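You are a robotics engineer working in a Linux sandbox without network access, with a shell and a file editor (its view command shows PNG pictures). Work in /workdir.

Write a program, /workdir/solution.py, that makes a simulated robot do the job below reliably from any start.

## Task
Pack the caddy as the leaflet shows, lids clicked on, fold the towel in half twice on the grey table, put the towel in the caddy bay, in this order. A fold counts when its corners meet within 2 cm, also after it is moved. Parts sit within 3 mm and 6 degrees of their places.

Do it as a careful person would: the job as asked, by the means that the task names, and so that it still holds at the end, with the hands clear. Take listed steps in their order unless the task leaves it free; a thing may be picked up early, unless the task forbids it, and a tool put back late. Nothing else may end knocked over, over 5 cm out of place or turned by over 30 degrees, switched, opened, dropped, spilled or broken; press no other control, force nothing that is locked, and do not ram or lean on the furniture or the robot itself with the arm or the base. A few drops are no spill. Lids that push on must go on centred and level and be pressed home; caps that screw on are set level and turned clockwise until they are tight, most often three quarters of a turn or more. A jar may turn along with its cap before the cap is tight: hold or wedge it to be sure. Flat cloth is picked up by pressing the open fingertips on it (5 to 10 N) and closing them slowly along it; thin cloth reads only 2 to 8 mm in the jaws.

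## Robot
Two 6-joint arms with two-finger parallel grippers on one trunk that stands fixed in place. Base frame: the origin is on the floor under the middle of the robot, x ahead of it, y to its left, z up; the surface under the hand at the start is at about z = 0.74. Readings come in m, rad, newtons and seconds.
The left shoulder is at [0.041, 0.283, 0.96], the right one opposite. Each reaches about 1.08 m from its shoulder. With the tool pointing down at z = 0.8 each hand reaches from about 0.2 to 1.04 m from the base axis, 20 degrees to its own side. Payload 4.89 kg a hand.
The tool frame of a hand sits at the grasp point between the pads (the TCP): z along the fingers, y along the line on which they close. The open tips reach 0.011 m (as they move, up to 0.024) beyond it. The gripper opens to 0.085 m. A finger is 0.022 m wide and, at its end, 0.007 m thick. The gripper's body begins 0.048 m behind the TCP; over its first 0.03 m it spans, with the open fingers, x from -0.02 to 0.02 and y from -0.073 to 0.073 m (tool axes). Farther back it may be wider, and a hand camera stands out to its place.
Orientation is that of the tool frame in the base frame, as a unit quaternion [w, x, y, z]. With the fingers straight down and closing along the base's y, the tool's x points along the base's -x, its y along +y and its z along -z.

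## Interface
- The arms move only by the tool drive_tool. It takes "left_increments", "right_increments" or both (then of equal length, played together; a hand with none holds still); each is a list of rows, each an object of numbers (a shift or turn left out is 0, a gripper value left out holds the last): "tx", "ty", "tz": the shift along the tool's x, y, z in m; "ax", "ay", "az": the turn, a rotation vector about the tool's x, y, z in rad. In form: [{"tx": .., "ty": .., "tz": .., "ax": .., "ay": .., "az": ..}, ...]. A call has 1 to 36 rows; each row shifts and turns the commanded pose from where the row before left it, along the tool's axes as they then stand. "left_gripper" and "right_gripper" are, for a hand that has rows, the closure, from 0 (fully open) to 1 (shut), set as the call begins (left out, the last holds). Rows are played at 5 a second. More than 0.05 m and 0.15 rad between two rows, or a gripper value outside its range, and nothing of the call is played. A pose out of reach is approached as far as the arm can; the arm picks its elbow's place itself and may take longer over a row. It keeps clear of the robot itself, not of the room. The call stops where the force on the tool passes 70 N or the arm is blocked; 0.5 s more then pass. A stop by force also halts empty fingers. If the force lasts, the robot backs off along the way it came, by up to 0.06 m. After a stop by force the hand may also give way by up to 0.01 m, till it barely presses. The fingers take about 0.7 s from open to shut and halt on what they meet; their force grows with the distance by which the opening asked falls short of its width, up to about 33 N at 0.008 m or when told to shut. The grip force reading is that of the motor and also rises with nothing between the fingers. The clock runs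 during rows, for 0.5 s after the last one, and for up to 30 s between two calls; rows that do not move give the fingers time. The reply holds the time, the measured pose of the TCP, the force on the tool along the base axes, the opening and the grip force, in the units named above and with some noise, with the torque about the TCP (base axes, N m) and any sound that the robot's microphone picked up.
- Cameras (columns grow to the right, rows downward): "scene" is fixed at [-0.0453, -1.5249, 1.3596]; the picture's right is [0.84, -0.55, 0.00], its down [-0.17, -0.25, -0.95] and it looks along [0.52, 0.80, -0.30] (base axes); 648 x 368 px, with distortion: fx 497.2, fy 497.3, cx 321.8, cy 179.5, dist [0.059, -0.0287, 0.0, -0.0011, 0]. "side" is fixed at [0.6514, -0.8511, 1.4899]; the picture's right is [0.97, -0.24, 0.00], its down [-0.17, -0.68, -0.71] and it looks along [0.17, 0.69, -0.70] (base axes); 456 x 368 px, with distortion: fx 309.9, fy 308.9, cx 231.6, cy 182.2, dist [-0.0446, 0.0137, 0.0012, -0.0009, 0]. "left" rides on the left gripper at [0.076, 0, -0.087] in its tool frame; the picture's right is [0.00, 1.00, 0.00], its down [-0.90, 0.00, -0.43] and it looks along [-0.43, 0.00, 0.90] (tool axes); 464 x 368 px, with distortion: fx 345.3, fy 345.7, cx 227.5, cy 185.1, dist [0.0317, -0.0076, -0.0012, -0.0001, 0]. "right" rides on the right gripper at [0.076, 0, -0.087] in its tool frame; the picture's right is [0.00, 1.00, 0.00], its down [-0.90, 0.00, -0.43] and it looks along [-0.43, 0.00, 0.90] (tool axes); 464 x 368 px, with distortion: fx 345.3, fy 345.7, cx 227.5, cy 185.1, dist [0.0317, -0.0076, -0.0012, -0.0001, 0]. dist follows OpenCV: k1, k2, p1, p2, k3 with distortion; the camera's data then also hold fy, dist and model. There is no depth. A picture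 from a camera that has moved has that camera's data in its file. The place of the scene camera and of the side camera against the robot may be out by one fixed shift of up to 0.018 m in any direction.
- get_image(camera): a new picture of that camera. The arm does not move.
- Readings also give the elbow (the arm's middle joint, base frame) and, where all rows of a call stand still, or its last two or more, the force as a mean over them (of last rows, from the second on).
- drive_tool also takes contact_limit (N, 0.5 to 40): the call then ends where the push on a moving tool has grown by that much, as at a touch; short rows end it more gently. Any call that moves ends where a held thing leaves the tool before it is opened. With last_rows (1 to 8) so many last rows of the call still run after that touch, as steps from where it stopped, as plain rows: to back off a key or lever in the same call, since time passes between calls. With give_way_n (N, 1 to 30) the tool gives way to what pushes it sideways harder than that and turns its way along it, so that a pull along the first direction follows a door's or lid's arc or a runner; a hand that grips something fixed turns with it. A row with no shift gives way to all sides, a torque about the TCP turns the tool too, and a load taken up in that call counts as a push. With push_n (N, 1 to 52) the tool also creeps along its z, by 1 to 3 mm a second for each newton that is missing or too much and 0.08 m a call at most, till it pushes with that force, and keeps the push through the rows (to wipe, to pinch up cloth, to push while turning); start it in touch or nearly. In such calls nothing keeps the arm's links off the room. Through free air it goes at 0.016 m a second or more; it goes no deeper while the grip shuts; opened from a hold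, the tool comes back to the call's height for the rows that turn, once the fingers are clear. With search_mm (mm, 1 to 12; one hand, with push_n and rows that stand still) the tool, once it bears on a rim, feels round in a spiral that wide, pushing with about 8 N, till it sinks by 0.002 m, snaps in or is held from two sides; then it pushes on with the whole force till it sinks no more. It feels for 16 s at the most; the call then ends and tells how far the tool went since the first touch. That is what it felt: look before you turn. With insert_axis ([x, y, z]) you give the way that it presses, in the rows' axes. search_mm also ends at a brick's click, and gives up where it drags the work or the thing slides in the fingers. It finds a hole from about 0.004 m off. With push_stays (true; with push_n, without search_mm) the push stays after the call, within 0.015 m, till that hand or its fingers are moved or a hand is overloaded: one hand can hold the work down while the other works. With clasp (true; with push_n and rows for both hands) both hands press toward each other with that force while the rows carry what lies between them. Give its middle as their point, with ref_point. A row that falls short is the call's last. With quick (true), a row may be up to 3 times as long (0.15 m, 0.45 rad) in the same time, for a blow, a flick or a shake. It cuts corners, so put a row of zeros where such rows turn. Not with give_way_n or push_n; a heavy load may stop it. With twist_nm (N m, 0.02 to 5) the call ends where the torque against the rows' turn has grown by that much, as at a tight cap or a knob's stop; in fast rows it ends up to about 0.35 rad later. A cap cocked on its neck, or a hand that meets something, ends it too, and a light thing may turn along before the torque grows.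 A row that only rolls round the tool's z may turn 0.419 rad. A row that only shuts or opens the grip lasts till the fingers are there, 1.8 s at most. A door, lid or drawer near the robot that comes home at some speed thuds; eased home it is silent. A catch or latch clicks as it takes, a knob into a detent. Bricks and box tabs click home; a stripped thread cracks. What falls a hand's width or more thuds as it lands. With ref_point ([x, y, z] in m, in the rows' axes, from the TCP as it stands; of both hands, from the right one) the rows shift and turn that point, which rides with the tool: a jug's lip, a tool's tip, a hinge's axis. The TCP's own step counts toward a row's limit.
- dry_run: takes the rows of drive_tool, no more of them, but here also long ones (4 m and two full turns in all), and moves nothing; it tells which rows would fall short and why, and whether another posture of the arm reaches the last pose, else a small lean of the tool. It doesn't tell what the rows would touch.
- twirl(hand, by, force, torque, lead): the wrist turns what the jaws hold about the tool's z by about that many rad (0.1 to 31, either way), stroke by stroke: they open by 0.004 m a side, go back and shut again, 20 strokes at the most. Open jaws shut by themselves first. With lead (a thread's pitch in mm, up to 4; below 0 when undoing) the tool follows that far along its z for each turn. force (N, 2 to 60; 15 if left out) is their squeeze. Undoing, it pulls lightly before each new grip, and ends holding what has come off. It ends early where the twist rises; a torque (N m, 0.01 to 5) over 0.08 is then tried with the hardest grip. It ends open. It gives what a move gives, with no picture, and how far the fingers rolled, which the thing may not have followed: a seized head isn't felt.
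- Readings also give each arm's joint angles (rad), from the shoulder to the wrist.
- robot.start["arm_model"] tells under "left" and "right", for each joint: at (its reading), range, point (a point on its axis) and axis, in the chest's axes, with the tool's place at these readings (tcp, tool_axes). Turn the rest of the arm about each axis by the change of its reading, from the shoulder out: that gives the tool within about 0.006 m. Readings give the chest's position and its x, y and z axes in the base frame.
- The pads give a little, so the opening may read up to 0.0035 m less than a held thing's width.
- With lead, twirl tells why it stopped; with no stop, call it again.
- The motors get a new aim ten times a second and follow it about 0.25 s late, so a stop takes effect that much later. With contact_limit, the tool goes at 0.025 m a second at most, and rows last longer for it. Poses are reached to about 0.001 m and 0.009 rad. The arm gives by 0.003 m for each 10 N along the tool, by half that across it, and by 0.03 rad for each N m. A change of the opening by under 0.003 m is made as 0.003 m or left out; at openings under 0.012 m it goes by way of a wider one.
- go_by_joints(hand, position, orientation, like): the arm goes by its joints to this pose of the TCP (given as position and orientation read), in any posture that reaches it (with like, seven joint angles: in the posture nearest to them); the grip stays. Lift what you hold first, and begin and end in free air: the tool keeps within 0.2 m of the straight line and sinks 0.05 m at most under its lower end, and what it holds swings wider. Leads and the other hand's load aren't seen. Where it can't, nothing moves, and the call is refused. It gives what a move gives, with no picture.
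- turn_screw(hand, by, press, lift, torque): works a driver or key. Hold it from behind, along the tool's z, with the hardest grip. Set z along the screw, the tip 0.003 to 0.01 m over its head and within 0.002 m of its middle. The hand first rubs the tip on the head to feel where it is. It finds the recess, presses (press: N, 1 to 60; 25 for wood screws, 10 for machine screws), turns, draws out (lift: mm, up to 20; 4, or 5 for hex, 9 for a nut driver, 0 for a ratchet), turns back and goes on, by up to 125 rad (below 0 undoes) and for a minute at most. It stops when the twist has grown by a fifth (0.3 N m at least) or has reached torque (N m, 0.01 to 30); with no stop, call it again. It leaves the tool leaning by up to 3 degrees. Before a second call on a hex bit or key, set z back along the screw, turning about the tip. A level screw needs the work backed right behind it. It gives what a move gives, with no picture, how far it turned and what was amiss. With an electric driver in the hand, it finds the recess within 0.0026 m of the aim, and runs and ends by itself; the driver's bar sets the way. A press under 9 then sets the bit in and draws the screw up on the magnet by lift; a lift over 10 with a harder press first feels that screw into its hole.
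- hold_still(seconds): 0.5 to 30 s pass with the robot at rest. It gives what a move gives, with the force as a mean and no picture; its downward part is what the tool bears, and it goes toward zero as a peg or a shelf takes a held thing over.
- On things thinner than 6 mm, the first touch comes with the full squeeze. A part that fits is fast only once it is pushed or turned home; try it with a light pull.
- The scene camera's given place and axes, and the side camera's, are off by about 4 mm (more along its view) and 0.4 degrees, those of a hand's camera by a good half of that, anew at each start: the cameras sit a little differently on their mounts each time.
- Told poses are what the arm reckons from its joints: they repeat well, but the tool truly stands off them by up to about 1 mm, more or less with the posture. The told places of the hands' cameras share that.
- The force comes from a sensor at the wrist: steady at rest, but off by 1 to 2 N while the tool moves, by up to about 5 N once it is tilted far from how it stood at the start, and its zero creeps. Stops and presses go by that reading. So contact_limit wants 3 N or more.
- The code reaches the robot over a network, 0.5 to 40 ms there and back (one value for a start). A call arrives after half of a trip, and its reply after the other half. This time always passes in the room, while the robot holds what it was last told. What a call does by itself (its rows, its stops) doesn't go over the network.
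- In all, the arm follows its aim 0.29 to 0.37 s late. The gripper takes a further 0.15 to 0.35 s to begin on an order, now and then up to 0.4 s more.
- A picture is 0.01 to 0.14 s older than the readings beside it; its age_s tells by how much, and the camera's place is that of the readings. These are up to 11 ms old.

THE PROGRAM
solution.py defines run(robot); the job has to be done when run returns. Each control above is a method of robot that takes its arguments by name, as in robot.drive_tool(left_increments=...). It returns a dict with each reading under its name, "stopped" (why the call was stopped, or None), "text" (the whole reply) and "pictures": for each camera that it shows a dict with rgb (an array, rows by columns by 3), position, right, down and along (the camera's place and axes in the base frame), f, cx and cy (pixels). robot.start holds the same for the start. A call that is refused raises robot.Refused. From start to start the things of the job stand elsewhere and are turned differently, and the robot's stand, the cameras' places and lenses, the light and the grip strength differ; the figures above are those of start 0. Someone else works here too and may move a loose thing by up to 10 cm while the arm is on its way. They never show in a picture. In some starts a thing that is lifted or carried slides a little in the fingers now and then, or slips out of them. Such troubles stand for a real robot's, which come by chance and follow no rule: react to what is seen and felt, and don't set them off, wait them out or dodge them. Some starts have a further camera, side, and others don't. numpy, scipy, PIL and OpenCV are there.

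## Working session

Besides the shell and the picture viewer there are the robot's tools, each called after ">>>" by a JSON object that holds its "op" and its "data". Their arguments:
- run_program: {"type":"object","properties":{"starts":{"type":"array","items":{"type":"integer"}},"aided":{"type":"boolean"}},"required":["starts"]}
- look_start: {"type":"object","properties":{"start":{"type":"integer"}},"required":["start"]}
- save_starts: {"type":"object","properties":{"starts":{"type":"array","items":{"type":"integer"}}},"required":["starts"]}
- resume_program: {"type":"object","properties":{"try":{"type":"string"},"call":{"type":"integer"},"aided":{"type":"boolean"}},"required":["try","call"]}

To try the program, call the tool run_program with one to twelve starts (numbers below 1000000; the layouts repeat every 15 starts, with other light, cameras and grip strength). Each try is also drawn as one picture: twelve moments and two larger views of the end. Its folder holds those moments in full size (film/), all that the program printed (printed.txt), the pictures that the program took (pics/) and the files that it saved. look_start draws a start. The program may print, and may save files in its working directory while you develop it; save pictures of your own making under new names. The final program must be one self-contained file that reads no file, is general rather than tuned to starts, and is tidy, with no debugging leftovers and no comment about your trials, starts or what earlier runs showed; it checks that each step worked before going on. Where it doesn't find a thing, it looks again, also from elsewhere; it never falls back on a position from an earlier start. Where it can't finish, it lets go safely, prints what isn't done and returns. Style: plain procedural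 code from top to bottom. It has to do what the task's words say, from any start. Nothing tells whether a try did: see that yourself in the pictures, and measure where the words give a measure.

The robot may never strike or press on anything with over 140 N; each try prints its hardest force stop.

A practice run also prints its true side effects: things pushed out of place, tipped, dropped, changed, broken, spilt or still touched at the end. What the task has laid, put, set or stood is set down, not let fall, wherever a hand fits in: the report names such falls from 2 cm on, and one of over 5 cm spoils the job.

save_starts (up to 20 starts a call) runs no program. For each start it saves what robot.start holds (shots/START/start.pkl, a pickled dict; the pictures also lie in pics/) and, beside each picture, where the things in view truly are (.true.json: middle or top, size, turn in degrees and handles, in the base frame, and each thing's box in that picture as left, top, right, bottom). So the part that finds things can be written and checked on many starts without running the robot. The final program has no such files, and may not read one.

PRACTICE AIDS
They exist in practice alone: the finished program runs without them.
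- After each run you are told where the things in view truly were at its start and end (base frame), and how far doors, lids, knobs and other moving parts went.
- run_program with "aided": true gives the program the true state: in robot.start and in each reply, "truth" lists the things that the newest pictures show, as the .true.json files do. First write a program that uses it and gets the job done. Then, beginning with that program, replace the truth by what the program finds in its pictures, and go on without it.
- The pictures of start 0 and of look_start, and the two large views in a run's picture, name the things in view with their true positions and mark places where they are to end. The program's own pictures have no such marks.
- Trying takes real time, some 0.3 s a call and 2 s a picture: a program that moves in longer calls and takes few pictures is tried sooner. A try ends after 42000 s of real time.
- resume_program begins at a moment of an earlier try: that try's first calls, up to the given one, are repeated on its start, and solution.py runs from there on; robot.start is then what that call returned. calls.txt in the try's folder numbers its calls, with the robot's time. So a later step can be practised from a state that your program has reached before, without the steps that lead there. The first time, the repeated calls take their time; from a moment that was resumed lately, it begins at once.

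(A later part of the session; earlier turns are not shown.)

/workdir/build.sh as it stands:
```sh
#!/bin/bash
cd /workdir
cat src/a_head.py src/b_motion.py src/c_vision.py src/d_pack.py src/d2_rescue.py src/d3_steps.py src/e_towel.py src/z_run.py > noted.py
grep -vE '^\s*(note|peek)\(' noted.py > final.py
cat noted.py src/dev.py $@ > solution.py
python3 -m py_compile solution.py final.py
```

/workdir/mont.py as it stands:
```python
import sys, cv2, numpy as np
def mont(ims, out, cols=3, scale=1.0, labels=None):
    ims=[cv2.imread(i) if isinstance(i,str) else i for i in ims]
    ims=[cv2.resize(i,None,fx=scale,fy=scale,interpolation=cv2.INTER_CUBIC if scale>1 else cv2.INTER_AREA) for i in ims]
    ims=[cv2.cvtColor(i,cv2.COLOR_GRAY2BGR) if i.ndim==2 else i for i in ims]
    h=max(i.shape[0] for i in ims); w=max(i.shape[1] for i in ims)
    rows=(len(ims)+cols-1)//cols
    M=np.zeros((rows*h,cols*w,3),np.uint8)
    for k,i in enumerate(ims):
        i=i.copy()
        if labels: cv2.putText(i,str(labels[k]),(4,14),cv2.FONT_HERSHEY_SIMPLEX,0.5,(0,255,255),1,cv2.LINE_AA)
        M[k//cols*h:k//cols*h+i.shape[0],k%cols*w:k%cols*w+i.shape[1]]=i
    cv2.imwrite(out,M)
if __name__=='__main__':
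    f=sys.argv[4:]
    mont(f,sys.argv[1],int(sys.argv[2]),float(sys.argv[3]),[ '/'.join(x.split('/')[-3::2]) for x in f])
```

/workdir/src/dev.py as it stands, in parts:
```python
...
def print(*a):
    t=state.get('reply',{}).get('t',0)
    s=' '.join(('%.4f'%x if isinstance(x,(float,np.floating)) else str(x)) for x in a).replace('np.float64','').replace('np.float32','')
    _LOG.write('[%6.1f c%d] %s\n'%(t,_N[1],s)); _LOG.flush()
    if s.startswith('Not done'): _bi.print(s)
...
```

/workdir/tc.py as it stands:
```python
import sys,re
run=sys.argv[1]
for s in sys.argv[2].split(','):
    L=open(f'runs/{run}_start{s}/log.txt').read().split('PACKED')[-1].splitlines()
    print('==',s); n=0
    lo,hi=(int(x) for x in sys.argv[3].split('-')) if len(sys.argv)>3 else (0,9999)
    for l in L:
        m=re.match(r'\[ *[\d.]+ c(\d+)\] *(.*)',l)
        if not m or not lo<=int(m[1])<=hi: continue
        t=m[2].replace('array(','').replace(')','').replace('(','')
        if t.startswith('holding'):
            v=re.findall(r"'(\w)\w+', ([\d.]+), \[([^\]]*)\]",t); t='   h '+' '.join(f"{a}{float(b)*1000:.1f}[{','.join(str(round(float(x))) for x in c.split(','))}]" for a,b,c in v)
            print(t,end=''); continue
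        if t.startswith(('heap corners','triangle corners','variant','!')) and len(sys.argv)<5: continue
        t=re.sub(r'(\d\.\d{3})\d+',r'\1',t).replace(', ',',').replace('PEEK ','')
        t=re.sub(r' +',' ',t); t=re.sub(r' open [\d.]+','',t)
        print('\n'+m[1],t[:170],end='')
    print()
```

```bash
cd /workdir; grep -v "stops so far" runs/025_start126/log.txt | tail -42 | cut -c1-330; for s in 120 122 127 131; do echo == $s; grep -v "stops so far" runs/025_start$s/log.txt | grep -m2 -B3 "fell short" | cut -c1-330; done
```

```text
[  78.7 c54] holding [('left', array(0.0035), array([0. , 0. , 0.1])), ('right', array(0.0043), array([-0.3,  0.1,  0.7]))]
[  78.7 c55] PEEK hang2 [[551, -3, -32], [489, -92, 61], [486, 267, -108], [518, 357, 109]] d [143, 288, 388, 397, 452, 237] open 0.3200 top 124 tips [[515, 358, 109], [516, -43, 110]]
[  81.8 c56] holding [('left', array(0.0035), array([-0.4,  0.1,  0.2])), ('right', array(0.0043), array([-0.5,  0. , 15. ]))]
[  81.8 c57] PEEK draped [[737, -8, 3], [784, -93, 3], [615, 275, 3], [858, 355, 14]] d [97, 308, 383, 405, 454, 256] open 0.6300 top 50 tips [[855, 356, 13], [855, -42, 19]]
[  88.7 c60] holding [('left', array(0.0035), array([-1.2,  0. ,  1.1]))]
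[  90.2 c62] triangle corners [(array([ 0.7841, -0.0965]), (0.45826094514555904), 97, (0.31)), (array([0.6141, 0.2749]), (0.25396397916094055), 90, (0.11))]
[  90.2 c62] beneath [(0.25439641270587016)]
[  93.3 c64] close look [ 2.5215 -0.7103]
[  98.5 c67] pressed 0.0032 [ 0.1 -1.3  1.7]
[ 104.5 c72] PEEK pinched [[734, 1, 3], [786, -92, 3], [650, 262, 2], [858, 357, 19]] d [107, 274, 377, 379, 455, 229] open 0.6300 top 49 tips [[855, 356, 19], [650, 260, 2]]
[ 104.5 c72] holding [('left', array(0.0035), array([-0.8,  0. ,  1.3])), ('right', array(0.0041), array([-1. ,  1.1,  5.9]))]
[ 105.8 c73] holding [('left', array(0.0035), array([ 0.4,  0.2, -0.3])), ('right', array(0.0035), array([ 0.3, -1.1, -0.1]))]
[ 110.5 c74] holding [('left', array(0.0035), array([0.2, 0.1, 0. ])), ('right', array(0.0035), array([ 0.6,  0.2, -0.1]))]
[ 110.5 c75] PEEK hang2 [[473, 189, -100], [513, -84, -89], [515, -38, 290], [515, 175, 286]] d [276, 453, 389, 382, 456, 213] open 0.1200 top 300 tips [[514, 173, 285], [515, -40, 289]]
[ 114.7 c76] holding [('left', array(0.0035), array([-0.3, -0.2, -0.3])), ('right', array(0.0035), array([-3.2,  1.1, 15.6]))]
[ 114.7 c77] PEEK draped [[581, 216, -2], [574, -61, -1], [961, -41, 24], [946, 176, 12]] d [277, 459, 367, 388, 441, 218] open 0.9000 top 52 tips [[946, 174, 11], [961, -43, 24]]
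[ 122.6 c81] near corners [0.58   0.2127] [ 0.5733 -0.0587] 0.2714 area 0.9404
[ 126.8 c83] hem corners {'left': array([0.575, 0.213]), 'right': array([ 0.568, -0.065])}
[ 126.8 c84] PEEK hem [[581, 216, -2], [574, -61, -1], [968, -40, 9], [974, 183, 15]] d [277, 464, 395, 395, 469, 223] open 0.9100 top 45 tips []
[ 137.8 c89] hem corners {'left': array([0.57 , 0.214]), 'right': array([ 0.567, -0.064])}
[ 137.8 c90] PEEK hem [[575, 215, -5], [574, -61, -2], [968, -40, 10], [971, 186, 15]] d [276, 469, 398, 395, 468, 226] open 0.9200 top 45 tips []
[ 137.8 c90] ear (-1, 1) 0.0042
[ 137.8 c90] ear (-1, -1) 0.0078
[ 144.6 c92] PEEK under [[575, 215, -5], [574, -61, -2], [968, -40, 10], [971, 186, 15]] d [276, 469, 398, 395, 468, 226] open 0.9200 top 45 tips []
[ 150.0 c99] PEEK clasped [[582, 209, 28], [580, -52, 32], [968, -40, 9], [971, 186, 15]] d [261, 460, 390, 389, 458, 226] open 0.9100 top 44 tips [[602, 180, 24], [599, -30, 24]]
[ 150.0 c99] holding [('left', array(0.0027), array([-0.7, -4.1, -1.4])), ('right', array(0.0027), array([2.1, 0.5, 0.6]))]
[ 151.6 c101] PEEK opened [[577, 210, 18], [577, -53, 27], [968, -40, 9], [971, 186, 15]] d [263, 464, 395, 392, 461, 226] open 0.9100 top 44 tips []
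[ 153.0 c102] Trying again: FORCED open
[ 161.2 c108] PEEK survey [[577, 214, -4], [574, -59, -2], [968, -40, 9], [971, 186, 15]] d [273, 466, 395, 395, 467, 226] open 0.9200 top 44 tips []
[ 161.2 c108] near corners [0.5747 0.211 ] [ 0.5727 -0.058 ] 0.2690 area 0.9448
[ 161.2 c108] heap corners [(array([ 0.5706, -0.0597]), 94, (0.17), (0.47)), (array([0.5752, 0.2131]), 95, (0.18), (0.48)), (array([ 0.9274, -0.0666]), 145, (0.65), (1.06)), (array([0.974, 0.189]), 92, (0.22), (1.33)), (array([0.983, 0.006]), 101, (0.35), (1.6)), (array([ 0.9667, -0.039 ]), 137, (0.85), (1.85))]
[ 171.0 c111] dragged [ 0.5706 -0.0597] 0.0689
[ 176.1 c112] Trying again: the left hand fell short of its goal
[ 177.6 c113] Trying again: the left hand fell short of its goal
[ 178.4 c114] Trying again: the left hand fell short of its goal
[ 179.2 c115] Trying again: the left hand fell short of its goal
[ 180.1 c116] Trying again: the left hand fell short of its goal
[ 181.0 c117] Trying again: the left hand fell short of its goal
[ 181.8 c118] Trying again: the left hand fell short of its goal
[ 182.7 c119] Trying again: the left hand fell short of its goal
[ 182.7 c119] STOPPED gave up on the towel after several tries
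[ 182.7 c119] wall 1263.5727
== 120
[ 107.5 c75] PEEK hang2 [[541, 138, -105], [519, -130, -95], [514, -87, 290], [514, 128, 288]] d [269, 455, 394, 387, 462, 215] open 0.1000 top 303 tips [[515, 127, 286], [514, -86, 289]]
[ 112.6 c76] holding [('right', array(0.004), array([-3. , -0.7, 39.4])), ('left', array(0.0048), array([-0.5, -0.7,  0.6]))]
[ 112.6 c77] PEEK draped [[580, 166, -1], [573, -110, -7], [955, -94, 37], [945, 128, 13]] d [276, 458, 367, 385, 442, 224] open 0.8900 top 51 tips [[946, 126, 11], [955, -93, 36]]
[ 116.5 c79] Trying again: the right hand fell short of its goal
--
[ 260.3 c167] PEEK hang2 [[516, 132, 286], [517, -91, 296], [478, -160, -72], [505, 110, -100]] d [223, 464, 387, 376, 444, 273] open 0.1000 top 299 tips [[515, 127, 287], [516, -88, 287]]
[ 264.6 c168] holding [('right', array(0.0032), array([-3.2, -0.8, 36.8])), ('left', array(0.004), array([-0.6, -0.8,  1.4]))]
[ 264.6 c169] PEEK draped [[948, 130, 14], [954, -96, 46], [587, -158, 1], [573, 115, -15]] d [228, 462, 376, 375, 440, 274] open 0.9100 top 51 tips [[947, 126, 15], [955, -93, 37]]
[ 269.3 c171] Trying again: the right hand fell short of its goal
== 122
[  70.8 c51] PEEK pinched [[703, 117, 3], [702, -46, 3], [687, 214, 20], [820, 401, 41]] d [163, 100, 309, 261, 464, 230] open 0.4300 top 53 tips [[820, 399, 40], [724, -12, 42]]
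[  70.8 c51] holding [('left', array(0.004), array([-0.2, -0.5,  0.3])), ('right', array(0.), array([-1.3,  0.9, 12.6]))]
[  70.8 c51] Trying again: the towel isn't in the fingers
[  77.0 c53] Trying again: the right hand fell short of its goal
--
[ 135.1 c89] PEEK pinched [[782, 169, 3], [707, -50, 10], [793, 316, 3], [815, 401, 40]] d [232, 147, 237, 376, 465, 95] open 0.6100 top 50 tips [[817, 400, 39], [726, -12, 44]]
[ 135.1 c89] holding [('left', array(0.004), array([ 0.4, -0.4, -0.2])), ('right', array(0.), array([-1.5,  1.5, 14.5]))]
[ 135.1 c89] Trying again: the towel isn't in the fingers
[ 141.0 c91] Trying again: the right hand fell short of its goal
== 127
[ 222.8 c136] near corners [0.579  0.1243] [ 0.588 -0.145] 0.2695 area 0.9432
[ 222.8 c136] heap corners [(array([ 0.5872, -0.147 ]), 95, (0.17), (0.47)), (array([0.576 , 0.1266]), 90, (0.18), (0.48)), (array([ 0.69 , -0.162]), 75, (0.99), (0.99)), (array([ 0.9898, -0.1118]), 101, (0.23), (1.57)), (array([0.9943, 0.1363]), 72, (0.26), (1.67)), (array([ 1.03 , -0.028]), 8, (1.52), (3.47)), (array([ 1.1487,
[ 232.5 c139] dragged [ 0.5872 -0.147 ] 0.0538
[ 236.3 c140] Trying again: the left hand fell short of its goal
== 131
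[  82.5 c54] PEEK pinched [[856, 85, 4], [710, 44, 11], [603, 333, 3], [839, 477, 3]] d [152, 354, 392, 308, 452, 276] open 0.6400 top 44 tips [[720, 87, 41]]
[  82.5 c54] holding [('left', array(0.), array([-2.1,  0.9, 10.8]))]
[  82.5 c54] Trying again: the towel isn't in the fingers
[  88.5 c56] Trying again: the left hand fell short of its goal
```

```bash
cd /workdir; tail -18 runs/025_start126/log.txt | cut -c1-900; tail -9 runs/025_start127/log.txt | cut -c1-200;  grep -A8 "c139\] dragged" runs/025_start127/log.txt | cut -c1-700
```

```text
[ 150.0 c99] PEEK clasped [[582, 209, 28], [580, -52, 32], [968, -40, 9], [971, 186, 15]] d [261, 460, 390, 389, 458, 226] open 0.9100 top 44 tips [[602, 180, 24], [599, -30, 24]]
[ 150.0 c99] holding [('left', array(0.0027), array([-0.7, -4.1, -1.4])), ('right', array(0.0027), array([2.1, 0.5, 0.6]))]
[ 151.6 c101] PEEK opened [[577, 210, 18], [577, -53, 27], [968, -40, 9], [971, 186, 15]] d [263, 464, 395, 392, 461, 226] open 0.9100 top 44 tips []
[ 153.0 c102] Trying again: FORCED open
[ 161.2 c108] PEEK survey [[577, 214, -4], [574, -59, -2], [968, -40, 9], [971, 186, 15]] d [273, 466, 395, 395, 467, 226] open 0.9200 top 44 tips []
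[ 161.2 c108] near corners [0.5747 0.211 ] [ 0.5727 -0.058 ] 0.2690 area 0.9448
[ 161.2 c108] heap corners [(array([ 0.5706, -0.0597]), 94, (0.17), (0.47)), (array([0.5752, 0.2131]), 95, (0.18), (0.48)), (array([ 0.9274, -0.0666]), 145, (0.65), (1.06)), (array([0.974, 0.189]), 92, (0.22), (1.33)), (array([0.983, 0.006]), 101, (0.35), (1.6)), (array([ 0.9667, -0.039 ]), 137, (0.85), (1.85))]
[ 171.0 c111] dragged [ 0.5706 -0.0597] 0.0689
[ 176.1 c112] Trying again: the left hand fell short of its goal
[ 177.6 c113] Trying again: the left hand fell short of its goal
[ 178.4 c114] Trying again: the left hand fell short of its goal
[ 179.2 c115] Trying again: the left hand fell short of its goal
[ 180.1 c116] Trying again: the left hand fell short of its goal
[ 181.0 c117] Trying again: the left hand fell short of its goal
[ 181.8 c118] Trying again: the left hand fell short of its goal
[ 182.7 c119] Trying again: the left hand fell short of its goal
[ 182.7 c119] STOPPED gave up on the towel after several tries
[ 182.7 c119] wall 1263.5727
[ 842.1 c500] PEEK clasped [[587, -115, 30], [586, -115, 34], [590, -116, 36], [592, -116, 25]] d [4, 7, 7, 5, 11, 11] open 0.2400 top 42 tips [[609, -91, 23]]
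[ 842.1 c500] holding [('right', array(0.0092), array([0.2, 0.1, 0.7]))]
[ 842.1 c500] low 0.0400
[ 847.6 c501] holding [('right', array(0.0092), array([-1.3,  0.5, -0.7]))]
[ 853.4 c502] holding [('right', array(0.0092), array([-0.6,  1.1,  2.3]))]
[ 853.4 c503] PEEK in bay [[798, -447, 55], [796, -447, 59], [797, -444, 60], [803, -448, 48]] d [4, 6, 9, 3, 13, 14] open 0.2500 top 65 tips [[775, -432, 39]]
[ 859.5 c508] PEEK end [[799, -464, 13], [797, -463, 19], [792, -459, 25], [805, -462, 8]] d [6, 15, 8, 9, 14, 22] open 0.2600 top 40 tips []
[ 859.5 c508] rectangle [0.2081 0.1388 0.2055 0.1334] ledges [0.0115 0.002 ] angle -5.9944
[ 859.5 c508] wall 6243.5216
[ 232.5 c139] dragged [ 0.5872 -0.147 ] 0.0538
[ 236.3 c140] Trying again: the left hand fell short of its goal
[ 242.8 c146] PEEK survey [[970, 133, 31], [976, -104, 19], [628, -146, 3], [577, 94, 0]] d [237, 442, 396, 351, 446, 245] open 0.8200 top 40 tips []
[ 242.8 c146] heap corners [(array([ 0.6315, -0.1496]), 90, (0.19), (0.19)), (array([0.5796, 0.0918]), 88, (0.14), (0.44)), (array([ 0.802, -0.142]), 156, (0.79), (0.79)), (array([ 0.6937, -0.1687]), 99, (0.84), (0.84)), (array([ 0.739, -0.151]), 162, (0.91), (0.91)), (array([ 0.9903, -0.1124]), 101, (0.28), (1.63)), (array([0.9943, 0.136 ]), 72, (0.24), (1.66)), (array([0.972, 0.011]), 157, (0.89), (1.97)), (array([ 1.029, -0.026]), 1, (20.6), (22.54)), (array([ 1.092, -0.092]), 0, (23.64), (26.52))]
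[ 246.1 c148] close look [-1.6945  1.0626]
[ 251.4 c151] pressed 0.0039 [ 0.3 -0.1  1.7]
[ 257.4 c156] PEEK pinched [[970, 133, 31], [976, -104, 19], [654, -121, 2], [577, 96, 0]] d [237, 406, 396, 323, 447, 230] open 0.8100 top 40 tips [[656, -121, 2]]
[ 257.4 c156] holding [('left', array(0.004), array([ 0.1, -2.2,  5.1]))]
[ 263.2 c158] holding [('left', array(0.004), array([ 1. ,  0.2, -1.3]))]
```

View /workdir/runs/025_start126/film.png

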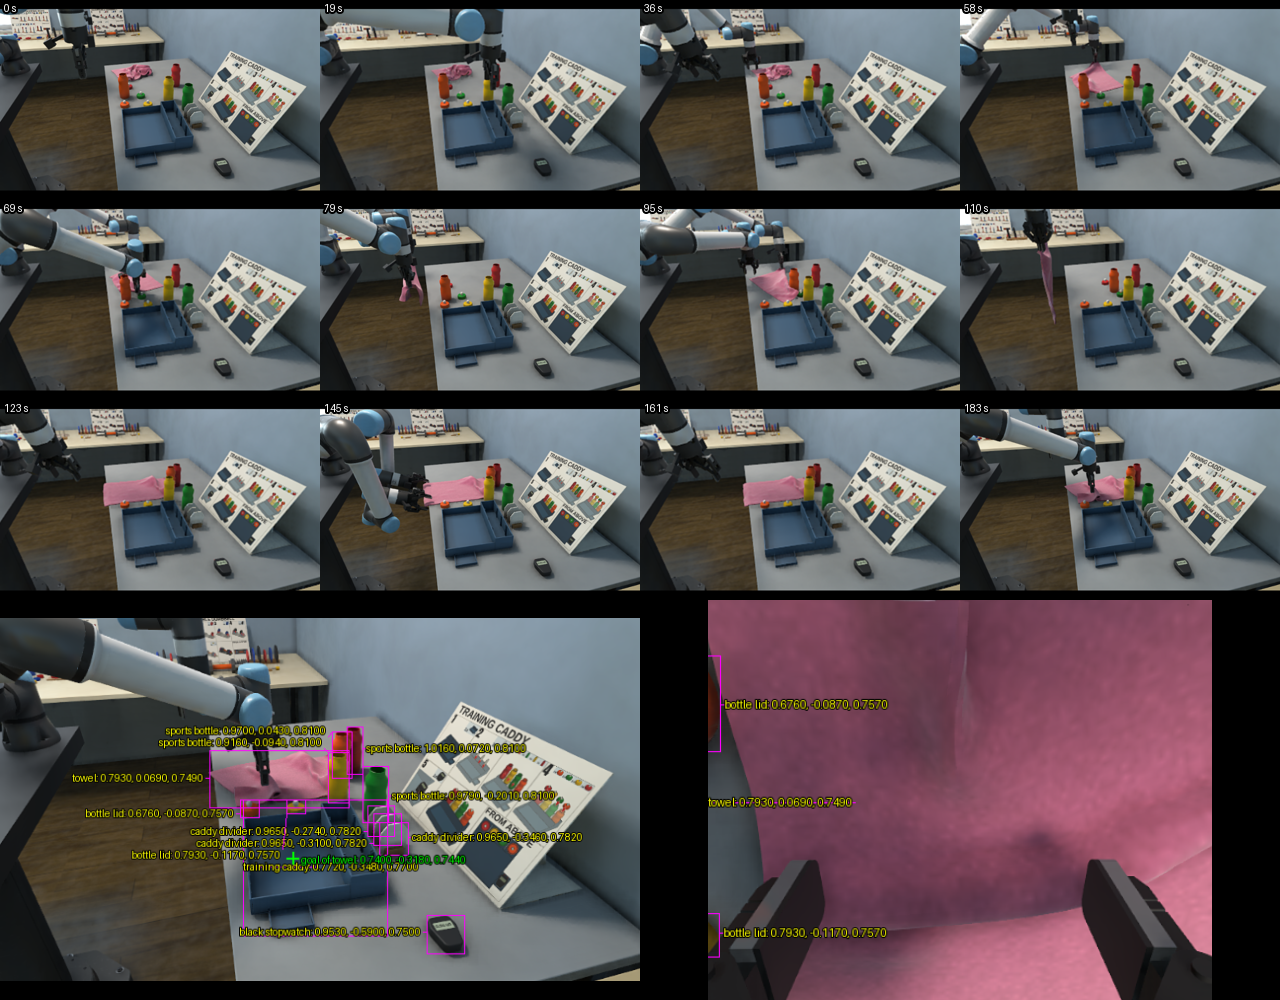

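```bash
cd /workdir; cat > t_hv.py <<'E'
import re,sys,glob,numpy as np,ast
for f in sorted(glob.glob(f'runs/{sys.argv[1]}_start*/log.txt')):
    L=[l for l in open(f).read().split('\n') if 'stops so far' not in l]; out=[]
    for i,l in enumerate(L):
        if 'hem corners' in l:
            m=np.array([[float(v) for v in x.split(',')] for x in re.findall(r'array\(\[([^\]]*)\]',l)])*1000
            t=np.array(ast.literal_eval(re.search(r'hem (\[\[.*?\]\])',L[i+1])[1])) if '[[' in L[i+1] else None
            s=' '.join('%s m%.0f t(%d,%d) dy%+.0f |'%(h,p[0],q[0],q[2],p[1]-q[1]) for h,p in zip('LR',m) for q in [t[np.argmin(np.linalg.norm(t[:,:2]-p,axis=1))]]) if t is not None else ''
            ears=[x.split()[-1] for x in L[i+2:i+4] if ' ear ' in x]
            cl=''
            if ears:
                h=next((x for x in L[i+2:i+9] if 'holding' in x),''); cl='/'.join('%s%.1f'%(a,float(b)*1000) for a,b in re.findall(r"'(\w)\w+', array\(([\d.]+)\)",h))
            print(f.split('/')[1][-3:],re.search(r'c\d+',l)[0],s,ears or '',cl)
E
python3 t_hv.py 025; for s in 121 122 123 124 127 128 130 131; do echo $s $(grep -h "Trying again" runs/025_start$s/log.txt | sed 's/\[ *\([0-9]*\)\.[0-9] \(c[0-9]*\)\] Trying again:/ \1\/\2/'); done
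```

```text
120 c87 L m573 t(580,-1) dy-2 | R m563 t(573,-7) dy-3 |  
120 c96 L m569 t(575,-3) dy-1 | R m565 t(575,-5) dy-2 | ['0.0045', '0.0094'] r2.9/l3.2
121 c82 L m573 t(574,-5) dy+2 | R m582 t(586,0) dy+0 |  
121 c91 L m567 t(573,-11) dy+2 | R m569 t(579,-11) dy-3 | ['0.0047', '0.0088'] l3.1/r2.7
121 c170 L m565 t(576,-10) dy+4 | R m566 t(580,-9) dy-1 | ['0.0073', '0.0108'] l3.1/r2.7
121 c317 L m563 t(576,-12) dy+1 | R m563 t(581,-15) dy-1 | ['0.0080', '0.0130'] l3.1/r3.1
122 c158 L m593 t(598,3) dy-2 | R m581 t(582,-2) dy-3 |  
122 c167 L m576 t(582,0) dy-1 | R m568 t(574,-11) dy-4 |  
122 c173 L m573 t(580,-3) dy-0 | R m568 t(575,-11) dy-3 | ['0.0045', '0.0075'] l2.9/r2.9
122 c258 L m603 t(604,3) dy+2 | R m600 t(599,3) dy-1 |  
122 c267 L m564 t(580,-15) dy+3 | R m560 t(583,-27) dy-3 |  
122 c276 L m565 t(579,-14) dy+3 | R m560 t(582,-25) dy-2 |  
122 c285 L m566 t(579,-12) dy+3 | R m560 t(581,-25) dy-3 | ['0.0084', '0.0141'] l2.9/r3.2
122 c451 L m552 t(581,-38) dy+5 | R m570 t(580,8) dy-1 |  
122 c457 L m553 t(578,-31) dy+3 | R m570 t(580,8) dy-2 |  
122 c463 L m563 t(577,-14) dy+2 | R m574 t(580,11) dy-3 |  
122 c472 L m568 t(579,-10) dy+1 | R m570 t(575,8) dy-4 | ['0.0054', '0.0111'] l2.9/r2.9
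123 c83 L m568 t(575,-6) dy+0 | R m574 t(579,3) dy-1 | ['0.0047', '0.0087'] l3.2/r2.9
123 c163 L m560 t(577,-16) dy+4 | R m566 t(583,-13) dy+1 |  
123 c169 L m569 t(579,-7) dy+3 | R m569 t(582,-11) dy+1 | ['0.0071', '0.0085'] l2.9/r2.9
123 c336 L m560 t(577,-18) dy+1 | R m564 t(572,1) dy-5 |  
123 c345 L m565 t(577,-9) dy+1 | R m565 t(572,3) dy-5 | ['0.0073', '0.0120'] l2.9/r2.9
124 c82 L m567 t(575,-9) dy+1 | R m577 t(582,4) dy-2 |  
124 c88 L m567 t(575,-9) dy+1 | R m571 t(576,1) dy-3 | ['0.0051', '0.0073'] r2.7/l2.7
124 c168 L m576 t(583,-3) dy+0 | R m563 t(578,-14) dy-4 |  
124 c177 L m570 t(578,-8) dy+2 | R m564 t(580,-14) dy-4 | ['0.0061', '0.0113'] r3.2/l2.7
124 c330 L m561 t(576,-15) dy-0 | R m564 t(573,-3) dy-4 |  
124 c339 L m567 t(578,-8) dy+0 | R m568 t(575,0) dy-4 | ['0.0064', '0.0098'] r2.7/l2.7
126 c83 L m575 t(581,-2) dy-3 | R m568 t(574,-1) dy-4 |  
126 c89 L m570 t(575,-5) dy-1 | R m567 t(574,-2) dy-3 | ['0.0042', '0.0078'] l2.7/r2.7
127 c102 L m550 t(572,-35) dy+6 | R m572 t(587,0) dy+8 |  
127 c108 L m557 t(572,-20) dy+4 | R m574 t(586,0) dy+5 |  
127 c117 L m569 t(573,-3) dy+3 | R m574 t(583,-5) dy+2 | ['0.0033', '0.0072'] r2.7/l3.2
127 c204 L m575 t(579,11) dy+2 | R m568 t(578,-8) dy-1 |  
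127 c210 L m569 t(573,7) dy+4 | R m568 t(578,-9) dy-1 | ['0.0078', '0.0088'] r3.2/l2.7
127 c423 L m562 t(574,-8) dy+1 | R m559 t(576,-19) dy+0 |  
127 c432 L m567 t(575,-3) dy+2 | R m565 t(577,-6) dy+1 | ['0.0054', '0.0092'] r2.7/l2.7
128 c160 L m570 t(579,-6) dy+1 | R m568 t(573,0) dy-5 | ['0.0068', '0.0101'] l2.9/r2.9
128 c239 L m586 t(589,2) dy+0 | R m565 t(575,-14) dy-4 |  
128 c248 L m566 t(577,-11) dy+4 | R m562 t(579,-18) dy-3 |  
128 c254 L m568 t(577,-10) dy+5 | R m568 t(580,-11) dy-3 | ['0.0085', '0.0097'] l2.9/r3.2
128 c401 L m550 t(577,-37) dy+3 | R m559 t(578,-20) dy+1 |  
128 c410 L m559 t(574,-21) dy+4 | R m565 t(576,-5) dy-1 |  
128 c419 L m562 t(571,-10) dy+2 | R m567 t(575,-5) dy-3 | ['0.0059', '0.0105'] l2.9/r3.2
130 c86 L m572 t(580,-2) dy-2 | R m561 t(586,-21) dy-4 |  
130 c95 L m572 t(576,-2) dy+0 | R m565 t(585,-14) dy-2 | ['0.0029', '0.0127'] l3.2/r3.2
130 c180 L m552 t(581,-30) dy+8 | R m565 t(586,-9) dy+4 |  
130 c186 L m563 t(578,-17) dy+5 | R m570 t(585,-9) dy+1 |  
130 c192 L m564 t(577,-14) dy+6 | R m570 t(585,-8) dy+1 | ['0.0075', '0.0082'] l3.2/r2.8
130 c355 L m560 t(574,-13) dy+2 | R m561 t(574,-9) dy+0 |  
130 c364 L m565 t(575,-5) dy+2 | R m567 t(576,-3) dy+0 | ['0.0073', '0.0064'] l3.2/r2.8
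131 c233 L m572 t(583,-5) dy-1 | R m560 t(581,-23) dy-3 |  
131 c242 L m571 t(581,-8) dy+0 | R m564 t(577,-13) dy-2 |  
131 c248 L m571 t(581,-8) dy+1 | R m565 t(578,-12) dy-2 | ['0.0049', '0.0085'] r2.8/l2.8
131 c333 L m582 t(586,0) dy+0 | R m567 t(580,-11) dy-3 |  
131 c339 L m569 t(577,-10) dy+3 | R m566 t(582,-13) dy-2 | ['0.0052', '0.0107'] r2.8/l2.8
131 c493 L m578 t(588,3) dy-4 | R m552 t(573,-31) dy-5 |  
131 c502 L m571 t(580,-5) dy+0 | R m560 t(577,-22) dy-3 |  
131 c508 L m572 t(580,-4) dy+0 | R m562 t(574,-14) dy-2 |  
121 163/c104 FORCED open 309/c194 FORCED folded
122 70/c51 the towel isn't in the fingers 77/c53 the right hand fell short of its goal 135/c89 the towel isn't in the fingers 141/c91 the right hand fell short of its goal 295/c186 FORCED open 399/c250 the towel doesn't lie open 529/c327 FORCED folded
123 138/c96 FORCED open 294/c193 FORCED folded
124 149/c101 FORCED open 314/c201 FORCED folded
127 214/c130 FORCED open 236/c140 the left hand fell short of its goal 384/c234 FORCED folded
128 273/c173 FORCED open 453/c278 FORCED folded
130 125/c78 the left hand fell short of its goal 172/c108 FORCED open 288/c172 the towel doesn't lie open 374/c225 FORCED folded
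131 82/c54 the towel isn't in the fingers 88/c56 the left hand fell short of its goal 175/c111 the towel isn't in the fingers 225/c144 the towel isn't in the fingers 431/c261 FORCED open 542/c325 the towel doesn't lie open 598/c363 FORCED folded
```

```bash
cd /workdir; python3 tc.py 025 122 244-258 | cut -c1-200;  python3 tc.py 025 130 166-180 | cut -c1-200; python3 tc.py 025 131 319-333 | cut -c1-200; for s in 121 122 123 124 127 128 130 131; do grep -A2 "holding" runs/025_start$s/log.txt | grep -v "stops so" | grep -A1 "ear (-1, 1)" | grep " ear " | awk '{printf "%s ",$NF}'; echo; done
```

```text
== 122

244 hang2 [[513,125,284],[514,-88,290],[480,-131,-94],[495,140,-95]] d [213,458,380,388,448,271] top 300 tips [[515,127,285],[515,-86,288]]   h l4.0[0,0,0] r4.9[0,0,0]
246 draped [[946,125,10],[960,-86,14],[599,-110,3],[604,166,3]] d [212,419,345,362,436,276] top 60 tips [[948,127,12],[962,-85,12]]
250 near corners [0.606 0.167] [ 0.602 -0.106 ] 0.273 area 0.920
250 Trying again: the towel doesn't lie open
256 survey [[969,146,13],[975,-95,16],[599,-110,3],[604,166,3]] d [241,450,366,377,454,276] top 60 tips []
256 near corners [0.608 0.168] [ 0.603 -0.106] 0.274 area 0.919
258 hem corners {'left': [0.603,0.168],'right': [ 0.6 ,-0.111]}
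== 130

166 hang2 [[511,145,282],[515,-67,288],[480,-150,-79],[490,119,-115]] d [212,467,398,378,445,272] top 300 tips [[514,148,286],[516,-67,287]]   h l3.8[-5,0,24] r3.8[-1,1,-2]
168 draped [[948,147,25],[960,-69,13],[586,-126,-10],[580,146,-31]] d [217,455,372,379,439,273] top 40 tips [[950,149,27],[961,-69,12]]
172 near corners [0.583 0.149] [ 0.584 -0.122] 0.271 area 0.965
172 Trying again: the towel doesn't lie open
178 survey [[951,169,31],[965,-74,32],[586,-126,-9],[581,146,-30]] d [243,471,376,385,447,273] top 41 tips []
178 near corners [0.584 0.149] [ 0.583 -0.121] 0.271 area 0.973
180 hem corners {'left': [0.552,0.154],'right': [ 0.565 ,-0.122]}
== 131

319 hang2 [[513,180,286],[515,-32,288],[476,-87,-80],[504,183,-99]] d [212,455,385,374,443,272] top 301 tips [[515,182,287],[517,-30,288]]   h r5.2[-1,2,-1] l3.2[-2,0,6]
321 draped [[945,182,14],[958,-32,12],[579,-48,-11],[586,226,0]] d [214,433,362,380,453,274] top 29 tips [[947,184,15],[960,-31,12]]
325 near corners [0.586 0.226] [ 0.578 -0.044] 0.270 area 0.929
325 Trying again: the towel doesn't lie open
331 survey [[936,204,24],[956,-43,31],[580,-48,-11],[586,226,0]] d [248,438,352,378,458,274] top 31 tips []
331 near corners [0.586 0.227] [ 0.577 -0.042] 0.269 area 0.947
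333 hem corners {'left': [0.582,0.226],'right': [ 0.567,-0.051]}
0.0031 0.0026 0.0019 0.0026 
0.0035 0.0019 0.0005 -0.0009 0.0020 0.0005 0.0012 0.0021 
0.0026 0.0031 0.0012 0.0019 
0.0019 0.0021 0.0012 0.0026 
0.0041 0.0035 0.0012 0.0019 
0.0024 0.0005 0.0012 0.0021 
0.0026 0.0062 0.0019 0.0024 0.0019 0.0026 
0.0009 0.0016 
```

```bash
cd /workdir; cat t_ear3.py; cat off.py; ls runs/024_start108/*.pkl | tail -22 | xargs -n1 basename | tr '\n' ' '
```

```text
exec(open('off.py').read())
def chamfer(points,seen,way,reach):
    c=square_corner(points,seen,way,reach); near=length(points-c)<0.06
    return ((c-points[near])@unit(np.array(way,float))).min()
for run in sys.argv[1:]:
  for d in sorted(glob.glob(f'runs/{run}_start*/')):
    out=[]
    for f in sorted(glob.glob(d+'*first_fold.pkl')):
        v,t=lv(f); h=v['hand']; o=towel_outline(v); r=[]
        for reach in(.03,.066):
            try: r.append(round(1000*chamfer(*o,(-1,SIDE[h]),reach)))
            except Trouble: r.append(None)
        out.append(h[0]+str(r))
    if out: print(d[5:-1],*out)
import pickle,cv2,numpy as np,glob,sys
np.set_printoptions(precision=4,suppress=True,linewidth=200)
exec(open('/workdir/noted.py').read())
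from mont import mont
def lv(f):
    pic,truth,reply,st=pickle.load(open(f,'rb'))
    state.clear(); state.update(st); state['reply']=reply
    hand=f.split('/')[-1].split('_')[1]
    return make_view(pic,hand,pose_of(hand),float(reading(hand,'opening'))),truth
def img(view,k=2):
    im=np.clip(view['rgb'][:,:,::-1],0,255).astype(np.uint8)
    return cv2.resize(im,None,fx=k,fy=k,interpolation=cv2.INTER_CUBIC)
def dots(im,px,col=(0,255,255),k=2,r=1):
    for p in np.reshape(px,(-1,2)):
        if np.isfinite(p).all() and np.abs(p).max()<5000: cv2.circle(im,tuple(np.round(((p+.5)*k-.5)*8).astype(int)),r*8,col,-1,shift=3)
def tr(truth,name): return [t for t in truth if name in t['name']]
note=peek=lambda *a:None
342_right_view_from.pkl 344_right_view_from.pkl 346_right_pick.pkl 354_right_stow_watch.pkl 361_right_stow_watch.pkl 363_right_view_from.pkl 365_right_towel_on_table.pkl 366_left_towel_on_table.pkl 368_left_survey.pkl 371_left_edge_near.pkl 384_right_trail.pkl 387_right_edge_near.pkl 405_right_lay_triangle.pkl 407_right_edge_near.pkl 424_left_survey.pkl 426_right_survey.pkl 443_left_first_fold.pkl 444_right_first_fold.pkl 452_right_survey.pkl 464_right_edge_near.pkl 485_right_survey.pkl 501_right_view_from.pkl 
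```

```bash
cd /workdir; ./build.sh; python3 t_ear3.py 021 022 024 2>&1 | cut -c1-170
```

```text
021_start84 l[-2, -3] r[1, 4]
021_start85 l[2, 3] r[-2, 0]
021_start86 l[3, 3] r[2, 2]
021_start87 l[3, 3] r[1, 2] l[1, 3] r[1, 3]
021_start88 l[1, 3] r[1, 3] l[1, 3] r[1, 2]
021_start91 l[3, 5] r[2, 4]
021_start92 l[6, 5] r[1, 4] l[2, 2] r[2, 3]
021_start93 l[4, 5] r[2, 4] l[2, 3] r[1, 3]
021_start94 l[1, 1] r[1, 2]
021_start95 l[2, 1] r[2, 3]
022_start100 l[2, 2] r[2, 4]
022_start101 l[2, 3] r[2, 2]
022_start102 l[3, 3] r[2, 3]
022_start103 l[2, 3] r[1, 3]
022_start104 l[4, 6] r[-1, 0] l[3, 5] r[1, 2] l[7, 8] r[0, 1]
022_start105 l[2, 2] r[2, 4]
022_start106 l[1, 2] r[2, 3]
022_start107 l[3, 4] r[2, 4] l[3, 3] r[2, 3]
022_start96 l[2, 3] r[1, 3]
022_start97 l[2, 3] r[1, 2]
022_start98 l[2, 3] r[1, 2]
022_start99 l[2, 3] r[1, 2]
024_start108 l[1, 2] r[1, 3]
024_start109 l[2, 3] r[1, 3]
024_start110 l[1, 2] r[3, 3]
024_start111 l[1, 1] r[2, 3]
024_start112 l[1, 3] r[2, 4] l[1, 2] r[1, 2] l[2, 3] r[3, 4]
024_start113 l[1, 2] r[2, 3] l[2, 3] r[1, 1]
024_start114 l[2, 3] r[2, 3]
024_start115 l[0, 0] r[2, 3]
024_start116 l[1, 2] r[1, 3]
024_start117 l[1, 2] r[1, 2]
024_start118 l[1, 2] r[2, 3]
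024_start119 l[3, 4] r[1, 1]
```

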